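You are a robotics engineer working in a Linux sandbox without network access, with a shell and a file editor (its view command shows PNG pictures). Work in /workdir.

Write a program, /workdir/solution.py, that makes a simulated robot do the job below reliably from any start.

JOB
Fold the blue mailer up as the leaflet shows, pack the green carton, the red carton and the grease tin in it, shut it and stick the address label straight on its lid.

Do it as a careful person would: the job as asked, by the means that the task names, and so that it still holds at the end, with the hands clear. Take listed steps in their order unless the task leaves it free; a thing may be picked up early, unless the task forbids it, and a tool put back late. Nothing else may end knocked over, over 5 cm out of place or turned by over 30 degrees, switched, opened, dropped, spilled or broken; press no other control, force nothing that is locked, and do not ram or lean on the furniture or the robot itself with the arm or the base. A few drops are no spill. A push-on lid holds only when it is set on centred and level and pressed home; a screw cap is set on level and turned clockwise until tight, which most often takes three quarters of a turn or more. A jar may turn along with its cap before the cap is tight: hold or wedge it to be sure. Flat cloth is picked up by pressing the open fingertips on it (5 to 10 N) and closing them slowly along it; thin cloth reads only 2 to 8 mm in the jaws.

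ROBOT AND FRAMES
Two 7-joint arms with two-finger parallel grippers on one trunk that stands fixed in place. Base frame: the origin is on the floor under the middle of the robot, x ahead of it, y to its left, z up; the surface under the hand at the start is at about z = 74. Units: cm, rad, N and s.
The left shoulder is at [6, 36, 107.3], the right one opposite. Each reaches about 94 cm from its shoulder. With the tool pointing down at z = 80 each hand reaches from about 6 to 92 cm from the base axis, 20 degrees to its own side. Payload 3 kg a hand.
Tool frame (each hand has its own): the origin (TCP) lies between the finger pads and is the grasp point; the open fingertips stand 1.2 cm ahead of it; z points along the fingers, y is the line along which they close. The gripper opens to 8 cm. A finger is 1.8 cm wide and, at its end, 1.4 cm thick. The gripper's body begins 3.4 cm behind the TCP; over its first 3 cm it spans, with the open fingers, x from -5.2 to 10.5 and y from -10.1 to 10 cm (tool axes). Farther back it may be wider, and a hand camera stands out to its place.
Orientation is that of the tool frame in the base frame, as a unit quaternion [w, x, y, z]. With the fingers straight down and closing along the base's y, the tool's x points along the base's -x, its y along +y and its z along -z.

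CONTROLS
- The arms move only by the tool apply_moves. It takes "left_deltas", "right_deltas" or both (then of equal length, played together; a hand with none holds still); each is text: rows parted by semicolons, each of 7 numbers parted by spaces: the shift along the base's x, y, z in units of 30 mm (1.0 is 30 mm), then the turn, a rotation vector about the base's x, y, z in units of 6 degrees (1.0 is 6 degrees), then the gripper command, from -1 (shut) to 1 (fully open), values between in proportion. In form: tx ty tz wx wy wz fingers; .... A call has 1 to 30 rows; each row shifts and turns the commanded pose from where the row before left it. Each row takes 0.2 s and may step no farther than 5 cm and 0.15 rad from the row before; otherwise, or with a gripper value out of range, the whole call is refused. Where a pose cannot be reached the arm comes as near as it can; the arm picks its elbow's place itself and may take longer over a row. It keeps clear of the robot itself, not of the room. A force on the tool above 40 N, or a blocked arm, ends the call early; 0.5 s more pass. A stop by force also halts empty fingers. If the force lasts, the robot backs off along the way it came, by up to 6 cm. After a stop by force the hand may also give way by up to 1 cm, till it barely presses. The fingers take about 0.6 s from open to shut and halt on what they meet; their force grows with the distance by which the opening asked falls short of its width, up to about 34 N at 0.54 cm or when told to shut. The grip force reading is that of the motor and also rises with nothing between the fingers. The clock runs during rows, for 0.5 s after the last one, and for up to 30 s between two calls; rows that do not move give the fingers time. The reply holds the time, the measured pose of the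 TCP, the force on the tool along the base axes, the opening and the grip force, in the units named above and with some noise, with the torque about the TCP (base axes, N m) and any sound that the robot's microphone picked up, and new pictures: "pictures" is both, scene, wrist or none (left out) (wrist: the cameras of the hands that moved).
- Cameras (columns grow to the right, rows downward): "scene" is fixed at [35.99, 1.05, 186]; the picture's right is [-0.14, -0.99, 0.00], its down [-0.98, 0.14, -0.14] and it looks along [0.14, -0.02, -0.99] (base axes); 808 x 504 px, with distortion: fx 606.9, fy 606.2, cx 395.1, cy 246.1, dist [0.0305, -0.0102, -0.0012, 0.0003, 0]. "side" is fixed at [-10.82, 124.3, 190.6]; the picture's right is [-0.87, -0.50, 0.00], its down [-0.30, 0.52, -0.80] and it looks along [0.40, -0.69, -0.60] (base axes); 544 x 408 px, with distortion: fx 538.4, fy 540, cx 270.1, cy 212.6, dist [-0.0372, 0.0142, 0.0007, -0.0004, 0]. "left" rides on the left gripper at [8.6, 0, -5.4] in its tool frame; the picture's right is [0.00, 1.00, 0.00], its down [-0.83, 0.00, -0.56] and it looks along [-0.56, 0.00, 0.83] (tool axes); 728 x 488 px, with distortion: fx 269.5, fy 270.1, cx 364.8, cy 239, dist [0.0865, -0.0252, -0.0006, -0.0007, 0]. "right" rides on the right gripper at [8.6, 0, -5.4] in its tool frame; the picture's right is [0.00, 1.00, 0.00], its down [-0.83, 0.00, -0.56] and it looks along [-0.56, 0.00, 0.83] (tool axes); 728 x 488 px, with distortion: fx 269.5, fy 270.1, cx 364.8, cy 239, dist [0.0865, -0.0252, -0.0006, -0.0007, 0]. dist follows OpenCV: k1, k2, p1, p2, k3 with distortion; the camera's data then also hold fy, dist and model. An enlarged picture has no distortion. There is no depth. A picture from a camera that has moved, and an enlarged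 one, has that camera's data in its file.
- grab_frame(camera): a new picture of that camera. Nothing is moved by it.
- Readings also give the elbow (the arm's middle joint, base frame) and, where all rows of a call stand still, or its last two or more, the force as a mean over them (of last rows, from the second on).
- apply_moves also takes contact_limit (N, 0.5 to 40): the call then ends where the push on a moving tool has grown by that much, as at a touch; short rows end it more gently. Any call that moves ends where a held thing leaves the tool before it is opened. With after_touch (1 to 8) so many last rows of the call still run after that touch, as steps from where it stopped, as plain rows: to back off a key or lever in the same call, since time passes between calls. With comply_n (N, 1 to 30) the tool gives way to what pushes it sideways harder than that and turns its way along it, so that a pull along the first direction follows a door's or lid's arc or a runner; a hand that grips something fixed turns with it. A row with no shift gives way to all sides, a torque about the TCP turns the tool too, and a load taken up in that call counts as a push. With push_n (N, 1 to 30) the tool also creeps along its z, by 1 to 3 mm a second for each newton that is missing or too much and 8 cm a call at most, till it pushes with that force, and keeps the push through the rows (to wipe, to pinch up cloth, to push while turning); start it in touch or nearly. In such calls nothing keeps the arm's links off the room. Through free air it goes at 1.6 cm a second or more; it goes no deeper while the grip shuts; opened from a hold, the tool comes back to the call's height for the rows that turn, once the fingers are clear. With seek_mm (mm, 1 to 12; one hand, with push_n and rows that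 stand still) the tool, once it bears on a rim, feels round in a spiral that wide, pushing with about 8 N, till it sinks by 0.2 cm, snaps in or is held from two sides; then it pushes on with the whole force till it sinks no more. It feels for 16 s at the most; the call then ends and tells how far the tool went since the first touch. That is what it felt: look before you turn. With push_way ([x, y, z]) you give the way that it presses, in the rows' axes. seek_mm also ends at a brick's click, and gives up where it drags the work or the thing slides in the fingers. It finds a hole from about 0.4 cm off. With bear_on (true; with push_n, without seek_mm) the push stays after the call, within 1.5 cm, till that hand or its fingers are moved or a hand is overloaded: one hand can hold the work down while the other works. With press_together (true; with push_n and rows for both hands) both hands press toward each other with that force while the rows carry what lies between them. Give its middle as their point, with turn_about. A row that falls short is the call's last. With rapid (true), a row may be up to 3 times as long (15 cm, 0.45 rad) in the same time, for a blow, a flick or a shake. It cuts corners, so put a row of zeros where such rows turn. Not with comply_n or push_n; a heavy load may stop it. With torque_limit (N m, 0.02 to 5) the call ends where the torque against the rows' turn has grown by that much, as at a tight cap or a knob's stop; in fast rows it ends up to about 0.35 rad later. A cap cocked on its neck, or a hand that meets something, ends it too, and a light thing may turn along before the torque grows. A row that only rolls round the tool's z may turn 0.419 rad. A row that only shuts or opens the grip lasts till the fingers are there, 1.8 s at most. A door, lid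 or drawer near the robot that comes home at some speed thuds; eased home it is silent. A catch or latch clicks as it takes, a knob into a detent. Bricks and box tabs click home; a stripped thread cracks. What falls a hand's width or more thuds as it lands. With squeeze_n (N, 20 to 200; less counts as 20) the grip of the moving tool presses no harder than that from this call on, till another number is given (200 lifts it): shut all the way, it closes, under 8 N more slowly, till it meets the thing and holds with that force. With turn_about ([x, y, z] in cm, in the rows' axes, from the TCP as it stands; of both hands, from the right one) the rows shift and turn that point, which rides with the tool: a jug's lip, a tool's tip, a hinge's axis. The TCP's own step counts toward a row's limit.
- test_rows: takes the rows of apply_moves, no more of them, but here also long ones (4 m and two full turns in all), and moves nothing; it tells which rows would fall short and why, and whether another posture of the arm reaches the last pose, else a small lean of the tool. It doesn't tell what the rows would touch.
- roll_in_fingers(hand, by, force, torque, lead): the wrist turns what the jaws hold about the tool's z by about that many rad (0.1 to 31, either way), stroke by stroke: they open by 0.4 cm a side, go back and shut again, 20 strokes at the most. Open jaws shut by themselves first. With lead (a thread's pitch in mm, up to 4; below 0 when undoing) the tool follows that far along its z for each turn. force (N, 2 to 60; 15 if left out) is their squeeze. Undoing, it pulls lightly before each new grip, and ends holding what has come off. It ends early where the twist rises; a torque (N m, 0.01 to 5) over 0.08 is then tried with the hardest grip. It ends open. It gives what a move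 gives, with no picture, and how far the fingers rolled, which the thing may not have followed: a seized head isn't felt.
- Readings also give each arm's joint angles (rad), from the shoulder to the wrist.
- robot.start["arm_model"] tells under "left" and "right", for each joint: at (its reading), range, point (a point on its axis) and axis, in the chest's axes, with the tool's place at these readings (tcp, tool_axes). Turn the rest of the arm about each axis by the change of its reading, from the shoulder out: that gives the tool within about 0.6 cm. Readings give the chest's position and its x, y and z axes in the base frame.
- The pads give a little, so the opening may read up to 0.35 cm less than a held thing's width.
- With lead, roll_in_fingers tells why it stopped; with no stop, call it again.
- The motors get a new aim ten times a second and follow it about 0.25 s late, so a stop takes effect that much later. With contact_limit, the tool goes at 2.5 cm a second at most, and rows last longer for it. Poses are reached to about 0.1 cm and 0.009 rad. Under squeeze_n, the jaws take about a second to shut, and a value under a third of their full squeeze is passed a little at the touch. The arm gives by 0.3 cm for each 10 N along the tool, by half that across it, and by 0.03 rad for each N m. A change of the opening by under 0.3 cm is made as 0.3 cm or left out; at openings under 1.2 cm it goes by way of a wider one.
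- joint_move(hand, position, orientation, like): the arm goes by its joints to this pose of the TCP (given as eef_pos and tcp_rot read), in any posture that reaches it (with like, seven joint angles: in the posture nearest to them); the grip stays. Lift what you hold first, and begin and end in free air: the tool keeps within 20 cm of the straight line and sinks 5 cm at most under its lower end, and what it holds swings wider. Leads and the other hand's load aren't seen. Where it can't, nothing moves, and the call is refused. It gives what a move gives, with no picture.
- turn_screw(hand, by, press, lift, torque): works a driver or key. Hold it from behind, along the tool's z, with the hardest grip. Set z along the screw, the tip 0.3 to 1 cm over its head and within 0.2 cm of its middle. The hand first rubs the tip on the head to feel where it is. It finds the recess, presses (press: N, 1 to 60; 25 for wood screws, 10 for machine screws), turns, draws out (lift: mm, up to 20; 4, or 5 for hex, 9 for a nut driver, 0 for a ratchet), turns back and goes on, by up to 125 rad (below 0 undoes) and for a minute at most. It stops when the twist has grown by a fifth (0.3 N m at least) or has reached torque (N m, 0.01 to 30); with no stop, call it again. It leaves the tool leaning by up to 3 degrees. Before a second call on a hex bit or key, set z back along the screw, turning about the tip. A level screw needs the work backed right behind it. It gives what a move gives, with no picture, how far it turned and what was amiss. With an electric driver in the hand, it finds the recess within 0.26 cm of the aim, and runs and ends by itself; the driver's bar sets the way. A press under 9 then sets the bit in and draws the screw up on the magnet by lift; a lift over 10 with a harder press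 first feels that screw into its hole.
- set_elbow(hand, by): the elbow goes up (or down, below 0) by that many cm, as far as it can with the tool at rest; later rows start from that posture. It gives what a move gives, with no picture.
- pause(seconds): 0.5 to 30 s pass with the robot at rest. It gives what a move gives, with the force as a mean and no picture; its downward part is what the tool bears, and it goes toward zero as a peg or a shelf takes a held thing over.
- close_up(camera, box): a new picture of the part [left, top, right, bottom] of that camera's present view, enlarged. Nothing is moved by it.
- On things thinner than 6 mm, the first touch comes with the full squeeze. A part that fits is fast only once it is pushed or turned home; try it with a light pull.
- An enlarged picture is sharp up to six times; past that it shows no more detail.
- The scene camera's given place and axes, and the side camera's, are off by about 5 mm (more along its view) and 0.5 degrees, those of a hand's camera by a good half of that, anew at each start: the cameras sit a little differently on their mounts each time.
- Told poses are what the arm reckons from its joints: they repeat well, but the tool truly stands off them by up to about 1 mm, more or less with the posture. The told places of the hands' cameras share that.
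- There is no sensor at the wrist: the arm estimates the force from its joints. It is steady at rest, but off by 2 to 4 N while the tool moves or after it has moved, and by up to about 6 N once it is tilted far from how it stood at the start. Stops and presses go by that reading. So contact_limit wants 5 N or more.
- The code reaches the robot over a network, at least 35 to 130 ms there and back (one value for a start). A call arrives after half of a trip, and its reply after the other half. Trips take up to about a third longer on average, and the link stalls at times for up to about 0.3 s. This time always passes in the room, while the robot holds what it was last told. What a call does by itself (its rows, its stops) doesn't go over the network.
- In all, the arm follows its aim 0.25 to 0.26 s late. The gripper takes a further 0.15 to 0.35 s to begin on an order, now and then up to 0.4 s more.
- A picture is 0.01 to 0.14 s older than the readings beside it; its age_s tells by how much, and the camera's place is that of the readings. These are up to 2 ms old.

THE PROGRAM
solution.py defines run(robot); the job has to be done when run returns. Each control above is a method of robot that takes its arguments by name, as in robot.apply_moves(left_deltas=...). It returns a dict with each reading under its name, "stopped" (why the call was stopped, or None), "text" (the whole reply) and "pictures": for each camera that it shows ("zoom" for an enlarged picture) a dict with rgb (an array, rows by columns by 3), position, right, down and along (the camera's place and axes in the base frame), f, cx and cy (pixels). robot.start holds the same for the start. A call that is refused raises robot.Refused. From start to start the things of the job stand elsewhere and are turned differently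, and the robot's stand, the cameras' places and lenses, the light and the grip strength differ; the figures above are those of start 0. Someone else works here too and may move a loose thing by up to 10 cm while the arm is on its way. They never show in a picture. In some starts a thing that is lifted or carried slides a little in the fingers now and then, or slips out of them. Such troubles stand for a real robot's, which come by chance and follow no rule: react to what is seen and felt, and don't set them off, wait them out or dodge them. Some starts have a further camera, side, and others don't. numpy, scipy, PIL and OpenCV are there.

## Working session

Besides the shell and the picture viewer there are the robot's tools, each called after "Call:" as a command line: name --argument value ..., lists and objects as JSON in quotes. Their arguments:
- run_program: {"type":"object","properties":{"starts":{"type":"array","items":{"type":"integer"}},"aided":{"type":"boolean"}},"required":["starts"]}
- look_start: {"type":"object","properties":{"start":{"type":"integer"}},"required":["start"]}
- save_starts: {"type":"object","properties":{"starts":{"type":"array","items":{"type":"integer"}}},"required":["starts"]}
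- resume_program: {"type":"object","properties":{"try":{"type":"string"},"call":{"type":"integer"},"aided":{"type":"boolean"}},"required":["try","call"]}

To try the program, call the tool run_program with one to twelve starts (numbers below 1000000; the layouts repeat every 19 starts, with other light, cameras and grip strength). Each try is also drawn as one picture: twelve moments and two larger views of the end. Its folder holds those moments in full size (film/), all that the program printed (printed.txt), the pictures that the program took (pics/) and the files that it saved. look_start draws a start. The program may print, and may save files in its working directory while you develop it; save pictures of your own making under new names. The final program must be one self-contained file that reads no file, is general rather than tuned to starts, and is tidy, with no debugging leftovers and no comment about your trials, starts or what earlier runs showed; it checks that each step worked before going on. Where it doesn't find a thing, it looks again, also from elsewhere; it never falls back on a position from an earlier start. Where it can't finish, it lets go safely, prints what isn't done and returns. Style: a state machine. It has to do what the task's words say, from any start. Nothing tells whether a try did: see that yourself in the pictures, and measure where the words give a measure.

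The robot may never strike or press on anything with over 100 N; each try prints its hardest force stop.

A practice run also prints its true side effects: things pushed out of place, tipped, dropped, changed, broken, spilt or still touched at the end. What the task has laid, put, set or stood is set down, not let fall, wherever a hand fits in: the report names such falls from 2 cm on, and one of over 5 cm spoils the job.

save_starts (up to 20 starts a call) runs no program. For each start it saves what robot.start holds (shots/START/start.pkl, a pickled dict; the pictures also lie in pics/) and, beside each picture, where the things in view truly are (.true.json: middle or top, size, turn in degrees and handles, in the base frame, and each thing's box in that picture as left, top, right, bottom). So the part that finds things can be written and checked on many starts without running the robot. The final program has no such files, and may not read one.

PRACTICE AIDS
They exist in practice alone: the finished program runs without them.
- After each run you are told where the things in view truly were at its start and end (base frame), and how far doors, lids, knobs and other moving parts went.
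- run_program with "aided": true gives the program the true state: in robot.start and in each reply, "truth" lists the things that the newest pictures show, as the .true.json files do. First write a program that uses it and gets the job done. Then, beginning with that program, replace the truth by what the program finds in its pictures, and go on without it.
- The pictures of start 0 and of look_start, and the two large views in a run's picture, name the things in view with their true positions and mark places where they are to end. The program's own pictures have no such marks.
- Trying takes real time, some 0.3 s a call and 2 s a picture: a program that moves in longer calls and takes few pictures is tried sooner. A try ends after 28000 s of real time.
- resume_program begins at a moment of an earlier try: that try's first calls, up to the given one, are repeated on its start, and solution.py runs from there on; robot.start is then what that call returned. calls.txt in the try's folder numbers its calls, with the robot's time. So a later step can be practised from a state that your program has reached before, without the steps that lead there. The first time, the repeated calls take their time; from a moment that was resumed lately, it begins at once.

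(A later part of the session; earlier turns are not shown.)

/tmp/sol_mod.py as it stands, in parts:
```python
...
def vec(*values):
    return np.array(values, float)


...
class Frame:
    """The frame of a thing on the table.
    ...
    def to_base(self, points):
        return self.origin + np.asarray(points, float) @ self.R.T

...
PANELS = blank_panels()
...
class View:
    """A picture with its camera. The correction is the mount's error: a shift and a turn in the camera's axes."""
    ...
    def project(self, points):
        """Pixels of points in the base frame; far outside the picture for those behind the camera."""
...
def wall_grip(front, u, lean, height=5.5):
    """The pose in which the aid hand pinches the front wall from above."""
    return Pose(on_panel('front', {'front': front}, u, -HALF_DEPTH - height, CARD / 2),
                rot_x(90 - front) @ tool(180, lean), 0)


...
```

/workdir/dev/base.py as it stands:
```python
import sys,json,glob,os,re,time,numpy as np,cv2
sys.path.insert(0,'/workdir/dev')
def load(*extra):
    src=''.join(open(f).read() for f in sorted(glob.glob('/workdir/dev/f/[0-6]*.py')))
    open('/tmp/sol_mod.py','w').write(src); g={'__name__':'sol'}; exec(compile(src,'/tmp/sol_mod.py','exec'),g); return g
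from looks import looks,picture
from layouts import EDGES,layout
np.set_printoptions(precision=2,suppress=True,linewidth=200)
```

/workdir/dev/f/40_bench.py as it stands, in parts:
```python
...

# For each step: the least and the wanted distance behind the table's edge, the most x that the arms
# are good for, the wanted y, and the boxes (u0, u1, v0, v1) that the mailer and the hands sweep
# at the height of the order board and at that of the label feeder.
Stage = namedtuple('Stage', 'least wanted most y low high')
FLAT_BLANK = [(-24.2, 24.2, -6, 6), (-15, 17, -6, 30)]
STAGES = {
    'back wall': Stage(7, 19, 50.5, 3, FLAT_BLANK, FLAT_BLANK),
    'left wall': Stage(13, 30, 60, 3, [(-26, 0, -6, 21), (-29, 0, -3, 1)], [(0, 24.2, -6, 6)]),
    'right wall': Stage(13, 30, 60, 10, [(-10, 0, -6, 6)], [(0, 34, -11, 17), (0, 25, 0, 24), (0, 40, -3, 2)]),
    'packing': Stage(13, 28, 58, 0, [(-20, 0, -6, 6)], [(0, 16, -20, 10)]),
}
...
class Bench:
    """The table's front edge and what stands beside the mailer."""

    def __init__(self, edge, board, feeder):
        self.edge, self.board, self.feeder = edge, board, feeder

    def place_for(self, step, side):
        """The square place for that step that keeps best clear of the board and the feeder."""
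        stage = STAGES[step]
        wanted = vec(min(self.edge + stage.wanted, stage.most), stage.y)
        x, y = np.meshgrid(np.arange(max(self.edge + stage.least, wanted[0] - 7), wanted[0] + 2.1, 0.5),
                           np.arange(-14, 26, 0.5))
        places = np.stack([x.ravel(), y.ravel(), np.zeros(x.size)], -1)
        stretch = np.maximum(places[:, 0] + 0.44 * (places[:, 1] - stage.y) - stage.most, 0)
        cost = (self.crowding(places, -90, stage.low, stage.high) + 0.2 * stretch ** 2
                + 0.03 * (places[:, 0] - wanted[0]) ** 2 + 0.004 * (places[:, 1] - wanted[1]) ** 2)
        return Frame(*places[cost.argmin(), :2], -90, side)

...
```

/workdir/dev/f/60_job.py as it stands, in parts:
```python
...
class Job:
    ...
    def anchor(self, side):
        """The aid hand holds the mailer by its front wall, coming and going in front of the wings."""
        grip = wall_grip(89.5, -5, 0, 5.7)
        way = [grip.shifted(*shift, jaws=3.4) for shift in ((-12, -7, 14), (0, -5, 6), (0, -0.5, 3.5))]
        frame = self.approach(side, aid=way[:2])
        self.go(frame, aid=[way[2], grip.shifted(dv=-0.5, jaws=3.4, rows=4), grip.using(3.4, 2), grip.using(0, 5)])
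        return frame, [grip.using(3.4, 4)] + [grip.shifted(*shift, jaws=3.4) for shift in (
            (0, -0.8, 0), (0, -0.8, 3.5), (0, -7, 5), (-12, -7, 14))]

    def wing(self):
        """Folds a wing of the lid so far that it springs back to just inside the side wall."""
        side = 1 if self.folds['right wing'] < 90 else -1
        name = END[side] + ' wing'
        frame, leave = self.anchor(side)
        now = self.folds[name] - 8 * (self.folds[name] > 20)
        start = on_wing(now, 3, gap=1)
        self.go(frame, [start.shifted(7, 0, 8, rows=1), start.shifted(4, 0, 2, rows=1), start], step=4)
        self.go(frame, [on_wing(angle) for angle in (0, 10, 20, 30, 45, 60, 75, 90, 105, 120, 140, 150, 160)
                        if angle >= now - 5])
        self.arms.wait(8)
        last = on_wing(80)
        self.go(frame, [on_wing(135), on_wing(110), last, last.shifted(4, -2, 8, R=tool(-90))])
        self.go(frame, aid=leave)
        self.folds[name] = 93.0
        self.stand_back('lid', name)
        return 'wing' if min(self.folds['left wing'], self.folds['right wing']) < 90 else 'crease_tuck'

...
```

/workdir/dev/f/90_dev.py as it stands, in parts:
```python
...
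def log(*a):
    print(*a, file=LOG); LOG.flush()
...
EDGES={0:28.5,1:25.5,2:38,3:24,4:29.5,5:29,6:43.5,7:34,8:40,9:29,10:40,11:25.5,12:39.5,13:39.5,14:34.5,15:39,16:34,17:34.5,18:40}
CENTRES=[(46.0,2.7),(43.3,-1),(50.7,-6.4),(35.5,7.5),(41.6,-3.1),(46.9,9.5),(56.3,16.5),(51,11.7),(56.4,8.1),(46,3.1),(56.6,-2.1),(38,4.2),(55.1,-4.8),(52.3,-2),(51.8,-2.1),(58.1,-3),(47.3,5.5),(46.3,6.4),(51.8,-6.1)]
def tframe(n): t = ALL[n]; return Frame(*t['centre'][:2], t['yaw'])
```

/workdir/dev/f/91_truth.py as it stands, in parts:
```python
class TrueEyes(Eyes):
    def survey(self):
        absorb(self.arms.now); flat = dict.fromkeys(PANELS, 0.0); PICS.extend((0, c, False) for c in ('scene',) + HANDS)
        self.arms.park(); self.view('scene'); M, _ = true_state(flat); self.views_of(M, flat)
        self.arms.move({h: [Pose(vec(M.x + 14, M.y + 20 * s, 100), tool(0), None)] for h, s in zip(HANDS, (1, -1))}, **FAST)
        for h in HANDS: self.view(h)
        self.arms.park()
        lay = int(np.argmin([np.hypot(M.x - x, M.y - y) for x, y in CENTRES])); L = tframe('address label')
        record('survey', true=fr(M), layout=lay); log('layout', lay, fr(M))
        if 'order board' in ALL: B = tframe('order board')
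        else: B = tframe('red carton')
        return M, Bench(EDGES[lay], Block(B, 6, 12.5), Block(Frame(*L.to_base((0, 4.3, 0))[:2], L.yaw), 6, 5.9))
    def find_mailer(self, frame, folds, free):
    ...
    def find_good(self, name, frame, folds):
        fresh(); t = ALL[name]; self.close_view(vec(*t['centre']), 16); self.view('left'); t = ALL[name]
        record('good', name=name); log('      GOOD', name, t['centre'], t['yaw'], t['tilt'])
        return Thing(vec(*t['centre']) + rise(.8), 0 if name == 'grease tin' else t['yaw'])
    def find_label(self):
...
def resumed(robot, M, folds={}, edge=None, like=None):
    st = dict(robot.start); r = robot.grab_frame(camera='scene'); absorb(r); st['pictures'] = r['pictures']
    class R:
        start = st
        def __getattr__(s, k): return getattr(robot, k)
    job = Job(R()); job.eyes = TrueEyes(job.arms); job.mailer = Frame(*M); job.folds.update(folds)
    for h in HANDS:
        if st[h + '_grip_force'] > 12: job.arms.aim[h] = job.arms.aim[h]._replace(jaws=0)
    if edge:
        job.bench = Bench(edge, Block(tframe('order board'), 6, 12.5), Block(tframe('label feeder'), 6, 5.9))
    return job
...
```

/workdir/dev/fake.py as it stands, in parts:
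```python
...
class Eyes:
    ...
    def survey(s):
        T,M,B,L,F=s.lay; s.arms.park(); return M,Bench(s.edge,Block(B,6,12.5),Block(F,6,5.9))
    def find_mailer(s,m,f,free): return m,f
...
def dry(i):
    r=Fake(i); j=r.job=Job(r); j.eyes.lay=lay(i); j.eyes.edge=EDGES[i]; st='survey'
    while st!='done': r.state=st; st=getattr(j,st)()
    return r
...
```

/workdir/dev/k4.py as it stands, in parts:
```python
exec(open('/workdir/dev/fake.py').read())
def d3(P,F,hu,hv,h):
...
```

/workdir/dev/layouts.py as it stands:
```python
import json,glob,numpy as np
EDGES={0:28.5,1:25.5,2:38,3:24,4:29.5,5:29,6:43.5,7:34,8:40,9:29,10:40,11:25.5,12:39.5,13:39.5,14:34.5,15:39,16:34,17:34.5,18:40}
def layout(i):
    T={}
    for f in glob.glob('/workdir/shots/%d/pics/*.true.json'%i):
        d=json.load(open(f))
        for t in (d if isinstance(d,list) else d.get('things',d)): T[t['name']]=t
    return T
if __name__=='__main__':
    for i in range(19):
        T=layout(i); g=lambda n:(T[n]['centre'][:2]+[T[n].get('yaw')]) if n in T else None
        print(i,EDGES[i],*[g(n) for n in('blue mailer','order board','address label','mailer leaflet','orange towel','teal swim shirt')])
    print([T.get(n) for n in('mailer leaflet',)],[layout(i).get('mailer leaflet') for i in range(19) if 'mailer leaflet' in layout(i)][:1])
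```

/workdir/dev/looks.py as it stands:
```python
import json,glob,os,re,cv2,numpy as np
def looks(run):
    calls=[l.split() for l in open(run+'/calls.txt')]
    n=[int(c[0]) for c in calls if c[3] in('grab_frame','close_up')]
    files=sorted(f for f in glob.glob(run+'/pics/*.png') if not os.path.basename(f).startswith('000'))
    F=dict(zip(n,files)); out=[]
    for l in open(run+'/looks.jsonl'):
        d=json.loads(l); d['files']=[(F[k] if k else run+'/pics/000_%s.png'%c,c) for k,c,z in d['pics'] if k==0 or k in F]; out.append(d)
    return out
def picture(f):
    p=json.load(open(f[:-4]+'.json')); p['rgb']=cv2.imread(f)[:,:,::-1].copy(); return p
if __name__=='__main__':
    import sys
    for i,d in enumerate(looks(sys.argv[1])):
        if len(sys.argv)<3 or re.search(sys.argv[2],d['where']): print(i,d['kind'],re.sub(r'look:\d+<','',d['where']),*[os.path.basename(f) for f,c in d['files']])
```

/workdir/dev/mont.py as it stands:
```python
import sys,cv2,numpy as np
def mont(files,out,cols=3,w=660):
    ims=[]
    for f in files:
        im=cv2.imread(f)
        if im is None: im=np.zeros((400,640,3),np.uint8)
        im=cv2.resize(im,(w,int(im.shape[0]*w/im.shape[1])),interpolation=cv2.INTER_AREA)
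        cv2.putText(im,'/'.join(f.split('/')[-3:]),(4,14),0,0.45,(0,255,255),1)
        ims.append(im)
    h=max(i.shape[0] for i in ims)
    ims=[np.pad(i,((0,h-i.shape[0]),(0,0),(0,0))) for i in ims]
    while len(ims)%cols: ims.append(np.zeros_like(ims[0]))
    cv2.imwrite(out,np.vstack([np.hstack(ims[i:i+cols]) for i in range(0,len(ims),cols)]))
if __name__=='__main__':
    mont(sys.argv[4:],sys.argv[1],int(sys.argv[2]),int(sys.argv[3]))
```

```bash
cd /workdir; python3 - <<'E'
import re
def sub(f,a,b,n=1):
    s=open(f).read(); assert s.count(a)>=1,(f,a); open(f,'w').write(s.replace(a,b) if n==0 else s.replace(a,b,n))
B='dev/f/40_bench.py'
sub(B,'''# For each step: the least and the wanted distance behind the table's edge, the most x that the arms
# are good for, the wanted y, and the boxes (u0, u1, v0, v1) that the mailer and the hands sweep
# at the height of the order board and at that of the label feeder.
Stage = namedtuple('Stage', 'least wanted most y low high')''','''# For each step: the room that it needs before and behind the mailer's middle, the most x that the
# arms are good for, the wanted y, and the boxes (u0, u1, v0, v1) that the mailer and the hands
# sweep at the height of the order board and at that of the label feeder.
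Stage = namedtuple('Stage', 'before behind most y low high')''')
sub(B,"Stage(7, 19, 50.5","Stage(7, 32, 50.5"); sub(B,"Stage(13, 30, 60, 3","Stage(13, 24, 60, 3"); sub(B,"Stage(13, 30, 60, 10","Stage(13, 22, 60, 10"); sub(B,"Stage(13, 28, 58","Stage(13, 20, 58")
sub(B,'''    """The table's front edge and what stands beside the mailer."""

    def __init__(self, edge, board, feeder):
        self.edge, self.board, self.feeder = edge, board, feeder''','''    """The free table: the x of its front edge and of the leaflet's foot, and what stands at its sides."""

    def __init__(self, edge, rear, board, feeder):
        self.edge, self.rear, self.board, self.feeder = edge, rear, board, feeder''')
sub(B,'''        wanted = vec(min(self.edge + stage.wanted, stage.most), stage.y)
        x, y = np.meshgrid(np.arange(max(self.edge + stage.least, wanted[0] - 7), wanted[0] + 2.1, 0.5),
                           np.arange(-14, 26, 0.5))''','''        least = self.edge + stage.before
        most = max(min(self.rear - stage.behind, stage.most + 2), least)
        wanted = vec(min(most, stage.most), stage.y)
        x, y = np.meshgrid(np.arange(most, max(least, wanted[0] - 7) - 0.1, -0.5), np.arange(-14, 26, 0.5))''')
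J='dev/f/60_job.py'
sub(J,"grip = wall_grip(89.5, -5, 0, 5.7)","grip = wall_grip(89.5, -5, 0, 4.8)")
sub(J,"((-12, -7, 14), (0, -5, 6), (0, -0.5, 3.5))","((-12, -7, 15), (0, -5, 7), (0, -0.5, 4.4))")
sub(J,"(0, -0.8, 0), (0, -0.8, 3.5), (0, -7, 5), (-12, -7, 14))","(0, -0.8, 0), (0, -0.8, 4.4), (0, -7, 6), (-12, -7, 15))")
sub(J,"side = 1 if self.folds['right wing'] < 90 else -1","side = 1 if self.folds['right wing'] < 87 else -1")
sub(J,"self.folds['right wing']) < 90 else","self.folds['right wing']) < 87 else")
T='dev/f/91_truth.py'
sub(T,"def tframe(n)","REAR=[50.5,51,54,55,51.5,49,53.5,50.5,52.5,50.5,50,50.5,53.5,54,53.5,50,55,55,53.5]\ndef tframe(n)")
sub(T,"Bench(EDGES[lay], Block","Bench(EDGES[lay], EDGES[lay] + REAR[lay], Block")
sub(T,"Bench(edge, Block","Bench(edge, edge + 52, Block")
sub(T,"0 if name == 'grease tin' else t['yaw']","-100 if name == 'grease tin' else t['yaw']")
sub('dev/fake.py',"Bench(s.edge,Block","Bench(s.edge,s.rear,Block")
sub('dev/fake.py',"j.eyes.edge=EDGES[i];","j.eyes.edge=EDGES[i]; j.eyes.rear=EDGES[i]+[50.5,51,54,55,51.5,49,53.5,50.5,52.5,50.5,50,50.5,53.5,54,53.5,50,55,55,53.5][i];")
E
python3 dev/k4.py | cut -c1-220; python3 dev/k6.py 37 1 3 4 5 11 | cut -c1-400; python3 dev/mont.py v/m1.png 3 620 $(ls runs/095_start31/pics/*.png | tail -3)
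```

```text
Traceback (most recent call last):
  File "<stdin>", line 33, in <module>
  File "<stdin>", line 3, in sub
AssertionError: ('dev/f/91_truth.py', 'def tframe(n)')
Traceback (most recent call last):
  File "/workdir/dev/k4.py", line 10, in <module>
    PL={}; r=dry(i); T,M0,B,L,F=r.job.eyes.lay; best={}; prev=None
             ~~~^^^
  File "<string>", line 53, in dry
  File "<string>", line 88, in survey
  File "<string>", line 44, in survey
TypeError: Bench.__init__() missing 1 required positional argument: 'feeder'
multiprocessing.pool.RemoteTraceback: 
"""
Traceback (most recent call last):
  File "/workdir/dev/k6.py", line 34, in one
    def one(a): return sim(*a)
                       ~~~^^^^
  File "/workdir/dev/k6.py", line 17, in sim
    r=r or dry(i); S=r.start; A={h:Arm(h,S) for h in HANDS}; sg=dict(left=1,right=-1)
           ~~~^^^
  File "<string>", line 53, in dry
  File "<string>", line 88, in survey
  File "<string>", line 44, in survey
TypeError: Bench.__init__() missing 1 required positional argument: 'feeder'
"""

The above exception was the direct cause of the following exception:

Traceback (most recent call last):
  File "/workdir/dev/k6.py", line 38, in <module>
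    res=Pool(2).map(one,[(i,float(sys.argv[1])) for i in Ls])
TypeError: Bench.__init__() missing 1 required positional argument: 'feeder'
```

View /workdir/v/m1.png

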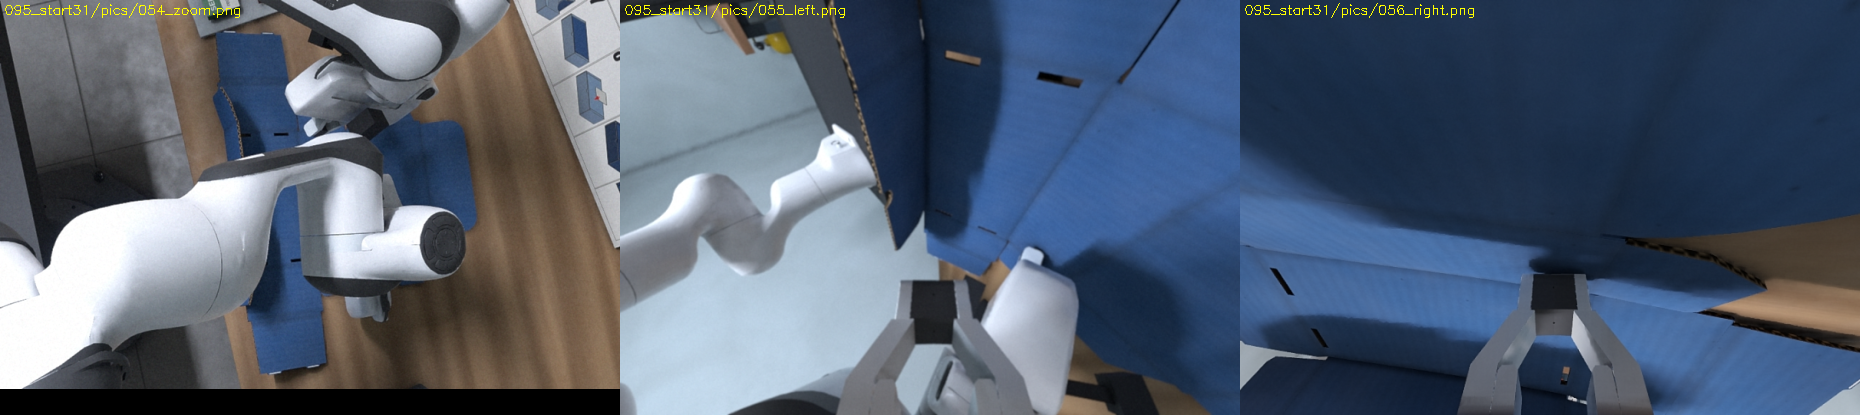

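```bash
cd /workdir; cat > dev/ed.py <<'E'
def sub(f,a,b,n=1):
    if '/' not in f:
        import glob; f=glob.glob('/workdir/dev/f/'+f+'*')[0]
    s=open(f).read(); assert s.count(a)>=1,(f,a); assert n==0 or s.count(a)==1,('many',f,a); open(f,'w').write(s.replace(a,b))
E
cd dev; python3 - <<'E'
from ed import sub
sub('90',"def tframe(n)","REAR=[50.5,51,54,55,51.5,49,53.5,50.5,52.5,50.5,50,50.5,53.5,54,53.5,50,55,55,53.5]\ndef tframe(n)")
T='91'
sub(T,"Bench(EDGES[lay], Block","Bench(EDGES[lay], EDGES[lay] + REAR[lay], Block")
sub(T,"Bench(edge, Block","Bench(edge, edge + 52, Block")
sub(T,"0 if name == 'grease tin' else t['yaw']","-100 if name == 'grease tin' else t['yaw']")
sub('./fake.py',"Bench(s.edge,Block","Bench(s.edge,s.rear,Block")
sub('./fake.py',"j.eyes.edge=EDGES[i];","j.eyes.edge=EDGES[i]; j.eyes.rear=EDGES[i]+[50.5,51,54,55,51.5,49,53.5,50.5,52.5,50.5,50,50.5,53.5,54,53.5,50,55,55,53.5][i];")
E
cd ..; python3 dev/k4.py | cut -c1-220; python3 dev/k6.py 37 1 3 4 5 11 | cut -c1-400
```

```text
0 28.5 (47,3) (55,-2) (57,13) (58,0) 
1 25.5 (44,-4) (52,-6) (54,10) (56,0) overhang@over card-board 0.2; carry@side-1 card-feeder 0.9; carry@side1 card-feeder 1.1
2 38 (50,-6) (59,-10) (60,8) (58,-2) 
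3 24 (47,3) (55,3) (57,16) (58,0) front_wall@fron hand-stand 1.0; carry@squa card-board 0.8
4 29.5 (48,-2) (57,-6) (59,10) (58,0) 
5 29 (46,3) (54,3) (56,18) (58,0) 
6 43.5 (50,3) (58,8) (58,18) (58,0) 
7 34 (50,6) (59,6) (56,22) (58,0) 
8 40 (50,3) (59,2) (58,14) (58,0) overhang@over card-board 1.1
9 29 (48,2) (56,-0) (58,16) (58,0) overhang@over card-board 0.6; carry@side-1 card-feeder 1.0; carry@side1 card-feeder 1.1
10 40 (50,-2) (62,-6) (60,11) (58,0) 
11 25.5 (44,1) (50,-2) (54,15) (56,0) carry@side-1 card-feeder 0.5; carry@side1 card-feeder 0.4
12 39.5 (50,-8) (62,-10) (60,8) (58,-3) overhang@over card-board 0.2
13 39.5 (50,-4) (60,-10) (60,8) (58,-1) carry@squa card-board 0.9
14 34.5 (50,2) (60,4) (57,20) (58,0) raise_side@side1 hand-feeder 1.2
15 39 (50,-4) (54,-10) (58,9) (58,-1) overhang@over card-board 0.4
16 34 (50,3) (60,-2) (58,14) (58,0) 
17 34.5 (49,6) (62,4) (56,22) (58,0) carry@side-1 card-feeder 1.0
18 40 (50,-5) (60,-10) (60,9) (58,-1) 
NEAR approach:41@front_wall 0.02[1,11] front_wall:121 0.03[1] front_wall:123 0.02[1] front_wall:124 0.02[1,11] approach:41@side_wall 0.03[1,11] pick:278@pack 0.02[1,3,11] pick:280@pack 0.02[1,3,11] pick:281@pack 0.02[1,3,11] pack:260 0.02[11,3,1] take_label:384 0.10[1] approach:41@square_up 0.08[3] take_front_wall:50@square_up 0.09[3] park:133@front_wall 0.03[11]
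ARMS lock_side:239@side_wall2 0.32[11,5,3,1] lock_side:241@side_wall2 0.33[11,5,3,1] lock_side:242@side_wall2 1.45[11,5,3,1] wing:302 1.07[3,1,5,11] wing:306 1.36[3,1,11,5] crease_tuck:317 0.89[3,11,5,4] crease_tuck:319 0.89[3,11,5,4] crease_tuck:320 2.09[3,11,5,4] front_wall:124 1.92[5,3] stick_label:408 -1.51[4] front_wall:121 2.17[5]
ELBOW lock_side:239@side_wall2 8.02[5,11,3,1] lock_side:241@side_wall2 8.02[5,11,3,1] approach:41@stick_label 8.91[4] stick_label:402 8.61[4] stick_label:404 8.16[4] stick_label:406 8.18[4] stick_label:407 8.27[4] stick_label:408 8.83[4] fold_ears:193@side_wall2 8.69[5] lock_side:242@side_wall2 8.65[5,11] lock_side:239@side_wall 8.20[11] lock_side:241@side_wall 8.20[11]
MISS approach:41@front_wall -5.30[1] front_wall:121 -2.03[1] front_wall:123 -0.85[1] front_wall:124 -1.32[11,1] pick:278@pack -7.32[11,1,3] pick:280@pack -6.39[11,1,3] pick:281@pack -8.33[11,1,3] take_label:384 -5.02[4,1] take_label:388 -1.98[4] approach:41@stick_label -2.50[4] stick_label:408 -13.45[4] park:133@stick_label -19.22[4] pack:260 -3.73[11]
J1 park:133@stick_label 0.02[4]
J3 front_wall:121 0.02[1]
J5 take_label:384 0.02[1,4] take_label:388 0.02[1,4] take_label:390 0.02[4,1] take_label:391 0.02[4,1]
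J6 approach:41@stick_label 0.02[4] stick_label:408 0.02[4] park:133@stick_label 0.02[4]
[-0.1, -0.05, -0.05, 2.12, 0.41, 1.17, -1.91]
```

```bash
cd /workdir; P=runs/095_start22/pics; python3 dev/mont.py v/m1.png 3 640 $P/210_zoom.png $P/214_left.png $P/217_left.png $P/223_left.png $P/274_zoom.png $P/275_left.png $P/356_zoom.png $P/360_right.png $P/371_right.png
```

```text
(no output)
```

View /workdir/v/m1.png

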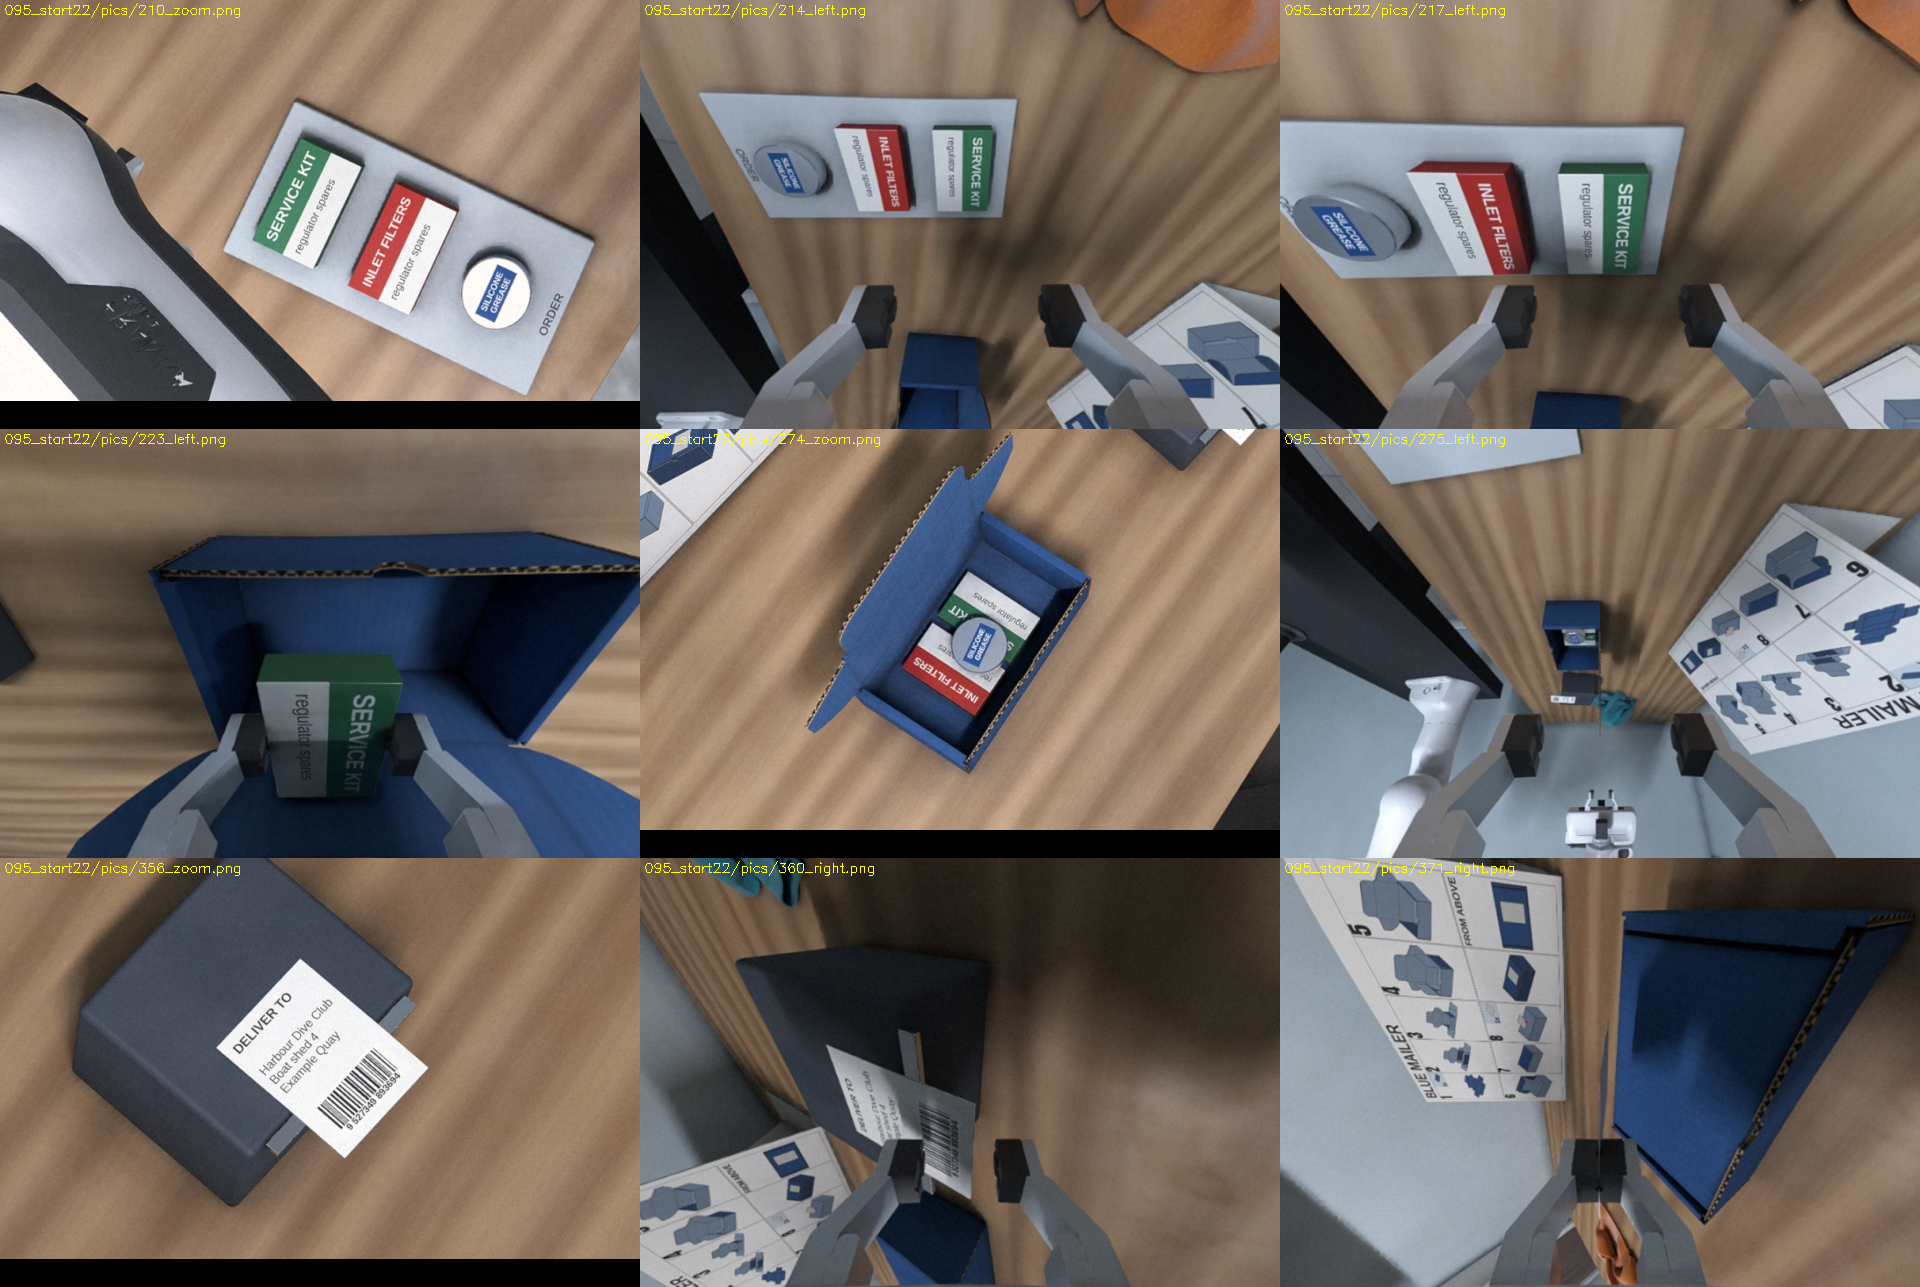

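```bash
cd /workdir; cat > dev/t3.py <<'E'
from base import *
globals().update(load())
run=sys.argv[1]; d=looks(run)[0]; f=[f for f,c in d['files'] if 'zoom' in f][0]
V=View(picture(f),'scene'); print(V.rgb.shape,V.focal,V.position); M=Frame(*d['true'])
s=36; u=np.arange(-26,26,1/s); v=np.arange(31,-14,-1/s); U,W=np.meshgrid(u,v)
uv=V.project(M.to_base(np.stack([U,W,0*U+.3],-1))).astype(np.float32)
im=cv2.remap(V.rgb,uv[...,0],uv[...,1],cv2.INTER_CUBIC)[:,:,::-1].copy()
off=vec(*map(float,sys.argv[2:4]))
for n,p in PANELS.items(): cv2.polylines(im,[np.round(((p.outline+off)*(1,-1)+(26,31))*s).astype(np.int32)],True,(0,255,255),1)
cv2.imwrite('/workdir/v/m1.png',im)
E
python3 dev/t3.py runs/095_start22 0 0
```

```text
(507, 808, 3) [1027.6 1027.6] [ 34.94  15.84 187.67]
```

View /workdir/v/m1.png

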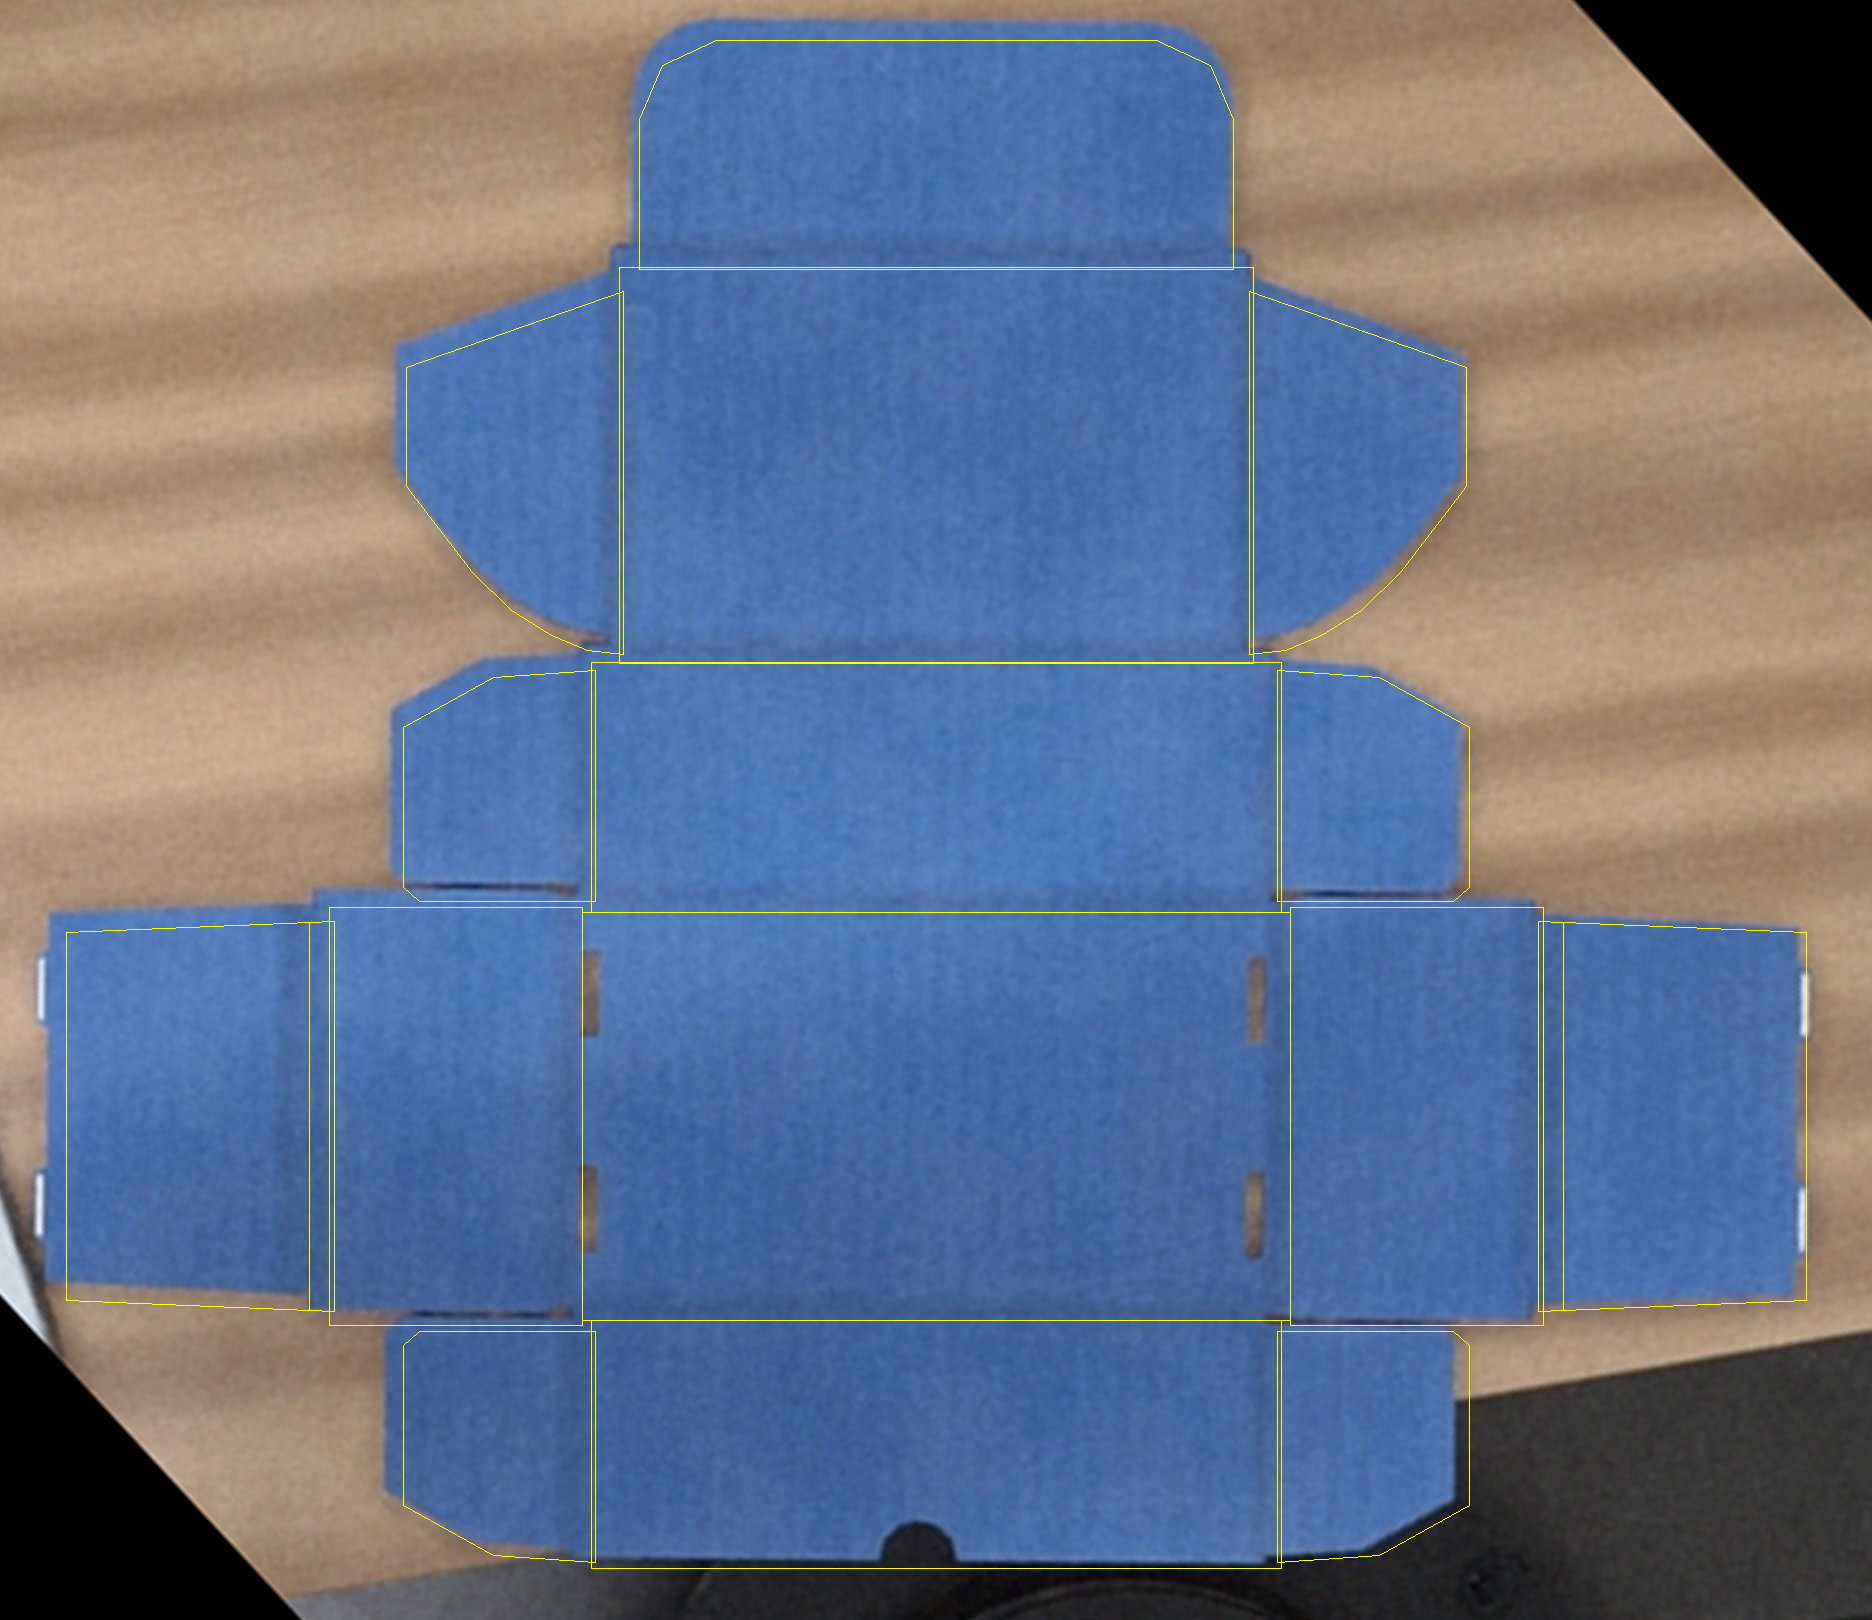

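```bash
cd /workdir; cat > dev/t4.py <<'E'
from base import *
globals().update(load())
def chroma(rgb):
    L=np.log(cv2.GaussianBlur(rgb,(0,0),1.5).astype(np.float32)+8); return L[...,2]-L[...,0],L[...,1]-(L[...,0]+L[...,2])/2
for run in sorted(glob.glob('/workdir/runs/09[25]_start*')):
    D=looks(run); out=run[-11:]
    for cam in('scene','left','right'):
        W=[];C=[];G=[]
        for d in D[::4]:
            for f,c in d['files']:
                if c!=cam: continue
                p=picture(f); b,g=chroma(p['rgb'][::2,::2]); w=(b<-.22)&(b>-.95); k=(b>.6)&(abs(g)<.2)
                if w.mean()>.1: W.append(np.median(b[w])); G.append(np.median(g[w]))
                if k.mean()>.02: C.append(np.percentile(b[k],50))
        out+=' | %s wood %.2f..%.2f g%.2f card %.2f..%.2f'%(cam[0],min(W),max(W),np.median(G),min(C),max(C))
    print(out)
E
python3 dev/t4.py
```

```text
092_start20 | s wood -0.42..-0.41 g0.00 card 0.77..0.77 | l wood -0.46..-0.41 g0.00 card 0.74..0.76 | r wood -0.46..-0.43 g0.00 card 0.75..0.76
092_start21 | s wood -0.38..-0.33 g0.01 card 0.81..0.86 | l wood -0.38..-0.32 g0.00 card 0.82..1.00 | r wood -0.38..-0.30 g-0.00 card 0.82..0.84
092_start22 | s wood -0.41..-0.38 g0.01 card 0.78..0.79 | l wood -0.36..-0.30 g0.01 card 0.85..0.87 | r wood -0.43..-0.41 g0.01 card 0.78..0.79
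092_start23 | s wood -0.49..-0.42 g-0.01 card 0.69..0.71 | l wood -0.38..-0.31 g0.00 card 0.81..0.83 | r wood -0.35..-0.33 g0.01 card 0.84..0.85
092_start24 | s wood -0.38..-0.37 g0.01 card 0.82..0.83 | l wood -0.39..-0.33 g-0.01 card 0.82..0.83 | r wood -0.34..-0.32 g0.01 card 0.84..0.86
092_start25 | s wood -0.49..-0.45 g0.02 card 0.70..0.88 | l wood -0.51..-0.43 g0.02 card 0.69..0.85 | r wood -0.48..-0.42 g0.03 card 0.71..0.73
092_start26 | s wood -0.55..-0.52 g0.01 card 0.66..0.67 | l wood -0.57..-0.52 g-0.01 card 0.64..0.64 | r wood -0.51..-0.48 g0.02 card 0.68..0.69
092_start27 | s wood -0.51..-0.49 g0.03 card 0.69..0.69 | l wood -0.52..-0.45 g0.03 card 0.68..0.69 | r wood -0.58..-0.53 g0.02 card 0.63..0.63
095_start20 | s wood -0.42..-0.38 g-0.00 card 0.73..0.83 | l wood -0.46..-0.41 g0.00 card 0.75..0.79 | r wood -0.46..-0.41 g-0.00 card 0.75..0.77
095_start22 | s wood -0.41..-0.34 g0.01 card 0.71..0.94 | l wood -0.36..-0.30 g0.01 card 0.85..1.02 | r wood -0.43..-0.36 g0.01 card 0.78..0.85
095_start23 | s wood -0.49..-0.42 g-0.01 card 0.66..0.71 | l wood -0.38..-0.31 g0.00 card 0.81..0.85 | r wood -0.35..-0.33 g0.01 card 0.83..0.85
095_start26 | s wood -0.55..-0.50 g0.01 card 0.64..0.67 | l wood -0.57..-0.52 g-0.00 card 0.64..0.69 | r wood -0.51..-0.43 g0.02 card 0.68..0.71
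095_start27 | s wood -0.51..-0.48 g0.03 card 0.65..0.84 | l wood -0.52..-0.45 g0.03 card 0.68..0.84 | r wood -0.58..-0.51 g0.02 card 0.63..0.69
095_start30 | s wood -0.46..-0.45 g0.03 card 0.73..0.74 | l wood -0.41..-0.36 g0.02 card 0.80..0.81 | r wood -0.51..-0.47 g0.00 card 0.69..0.71
095_start31 | s wood -0.41..-0.38 g0.01 card 0.78..0.79 | l wood -0.38..-0.32 g0.02 card 0.81..0.83 | r wood -0.45..-0.43 g0.01 card 0.75..0.76
095_start34 | s wood -0.40..-0.35 g0.00 card 0.79..0.82 | l wood -0.38..-0.31 g0.01 card 0.82..0.87 | r wood -0.37..-0.35 g0.00 card 0.83..0.84
```

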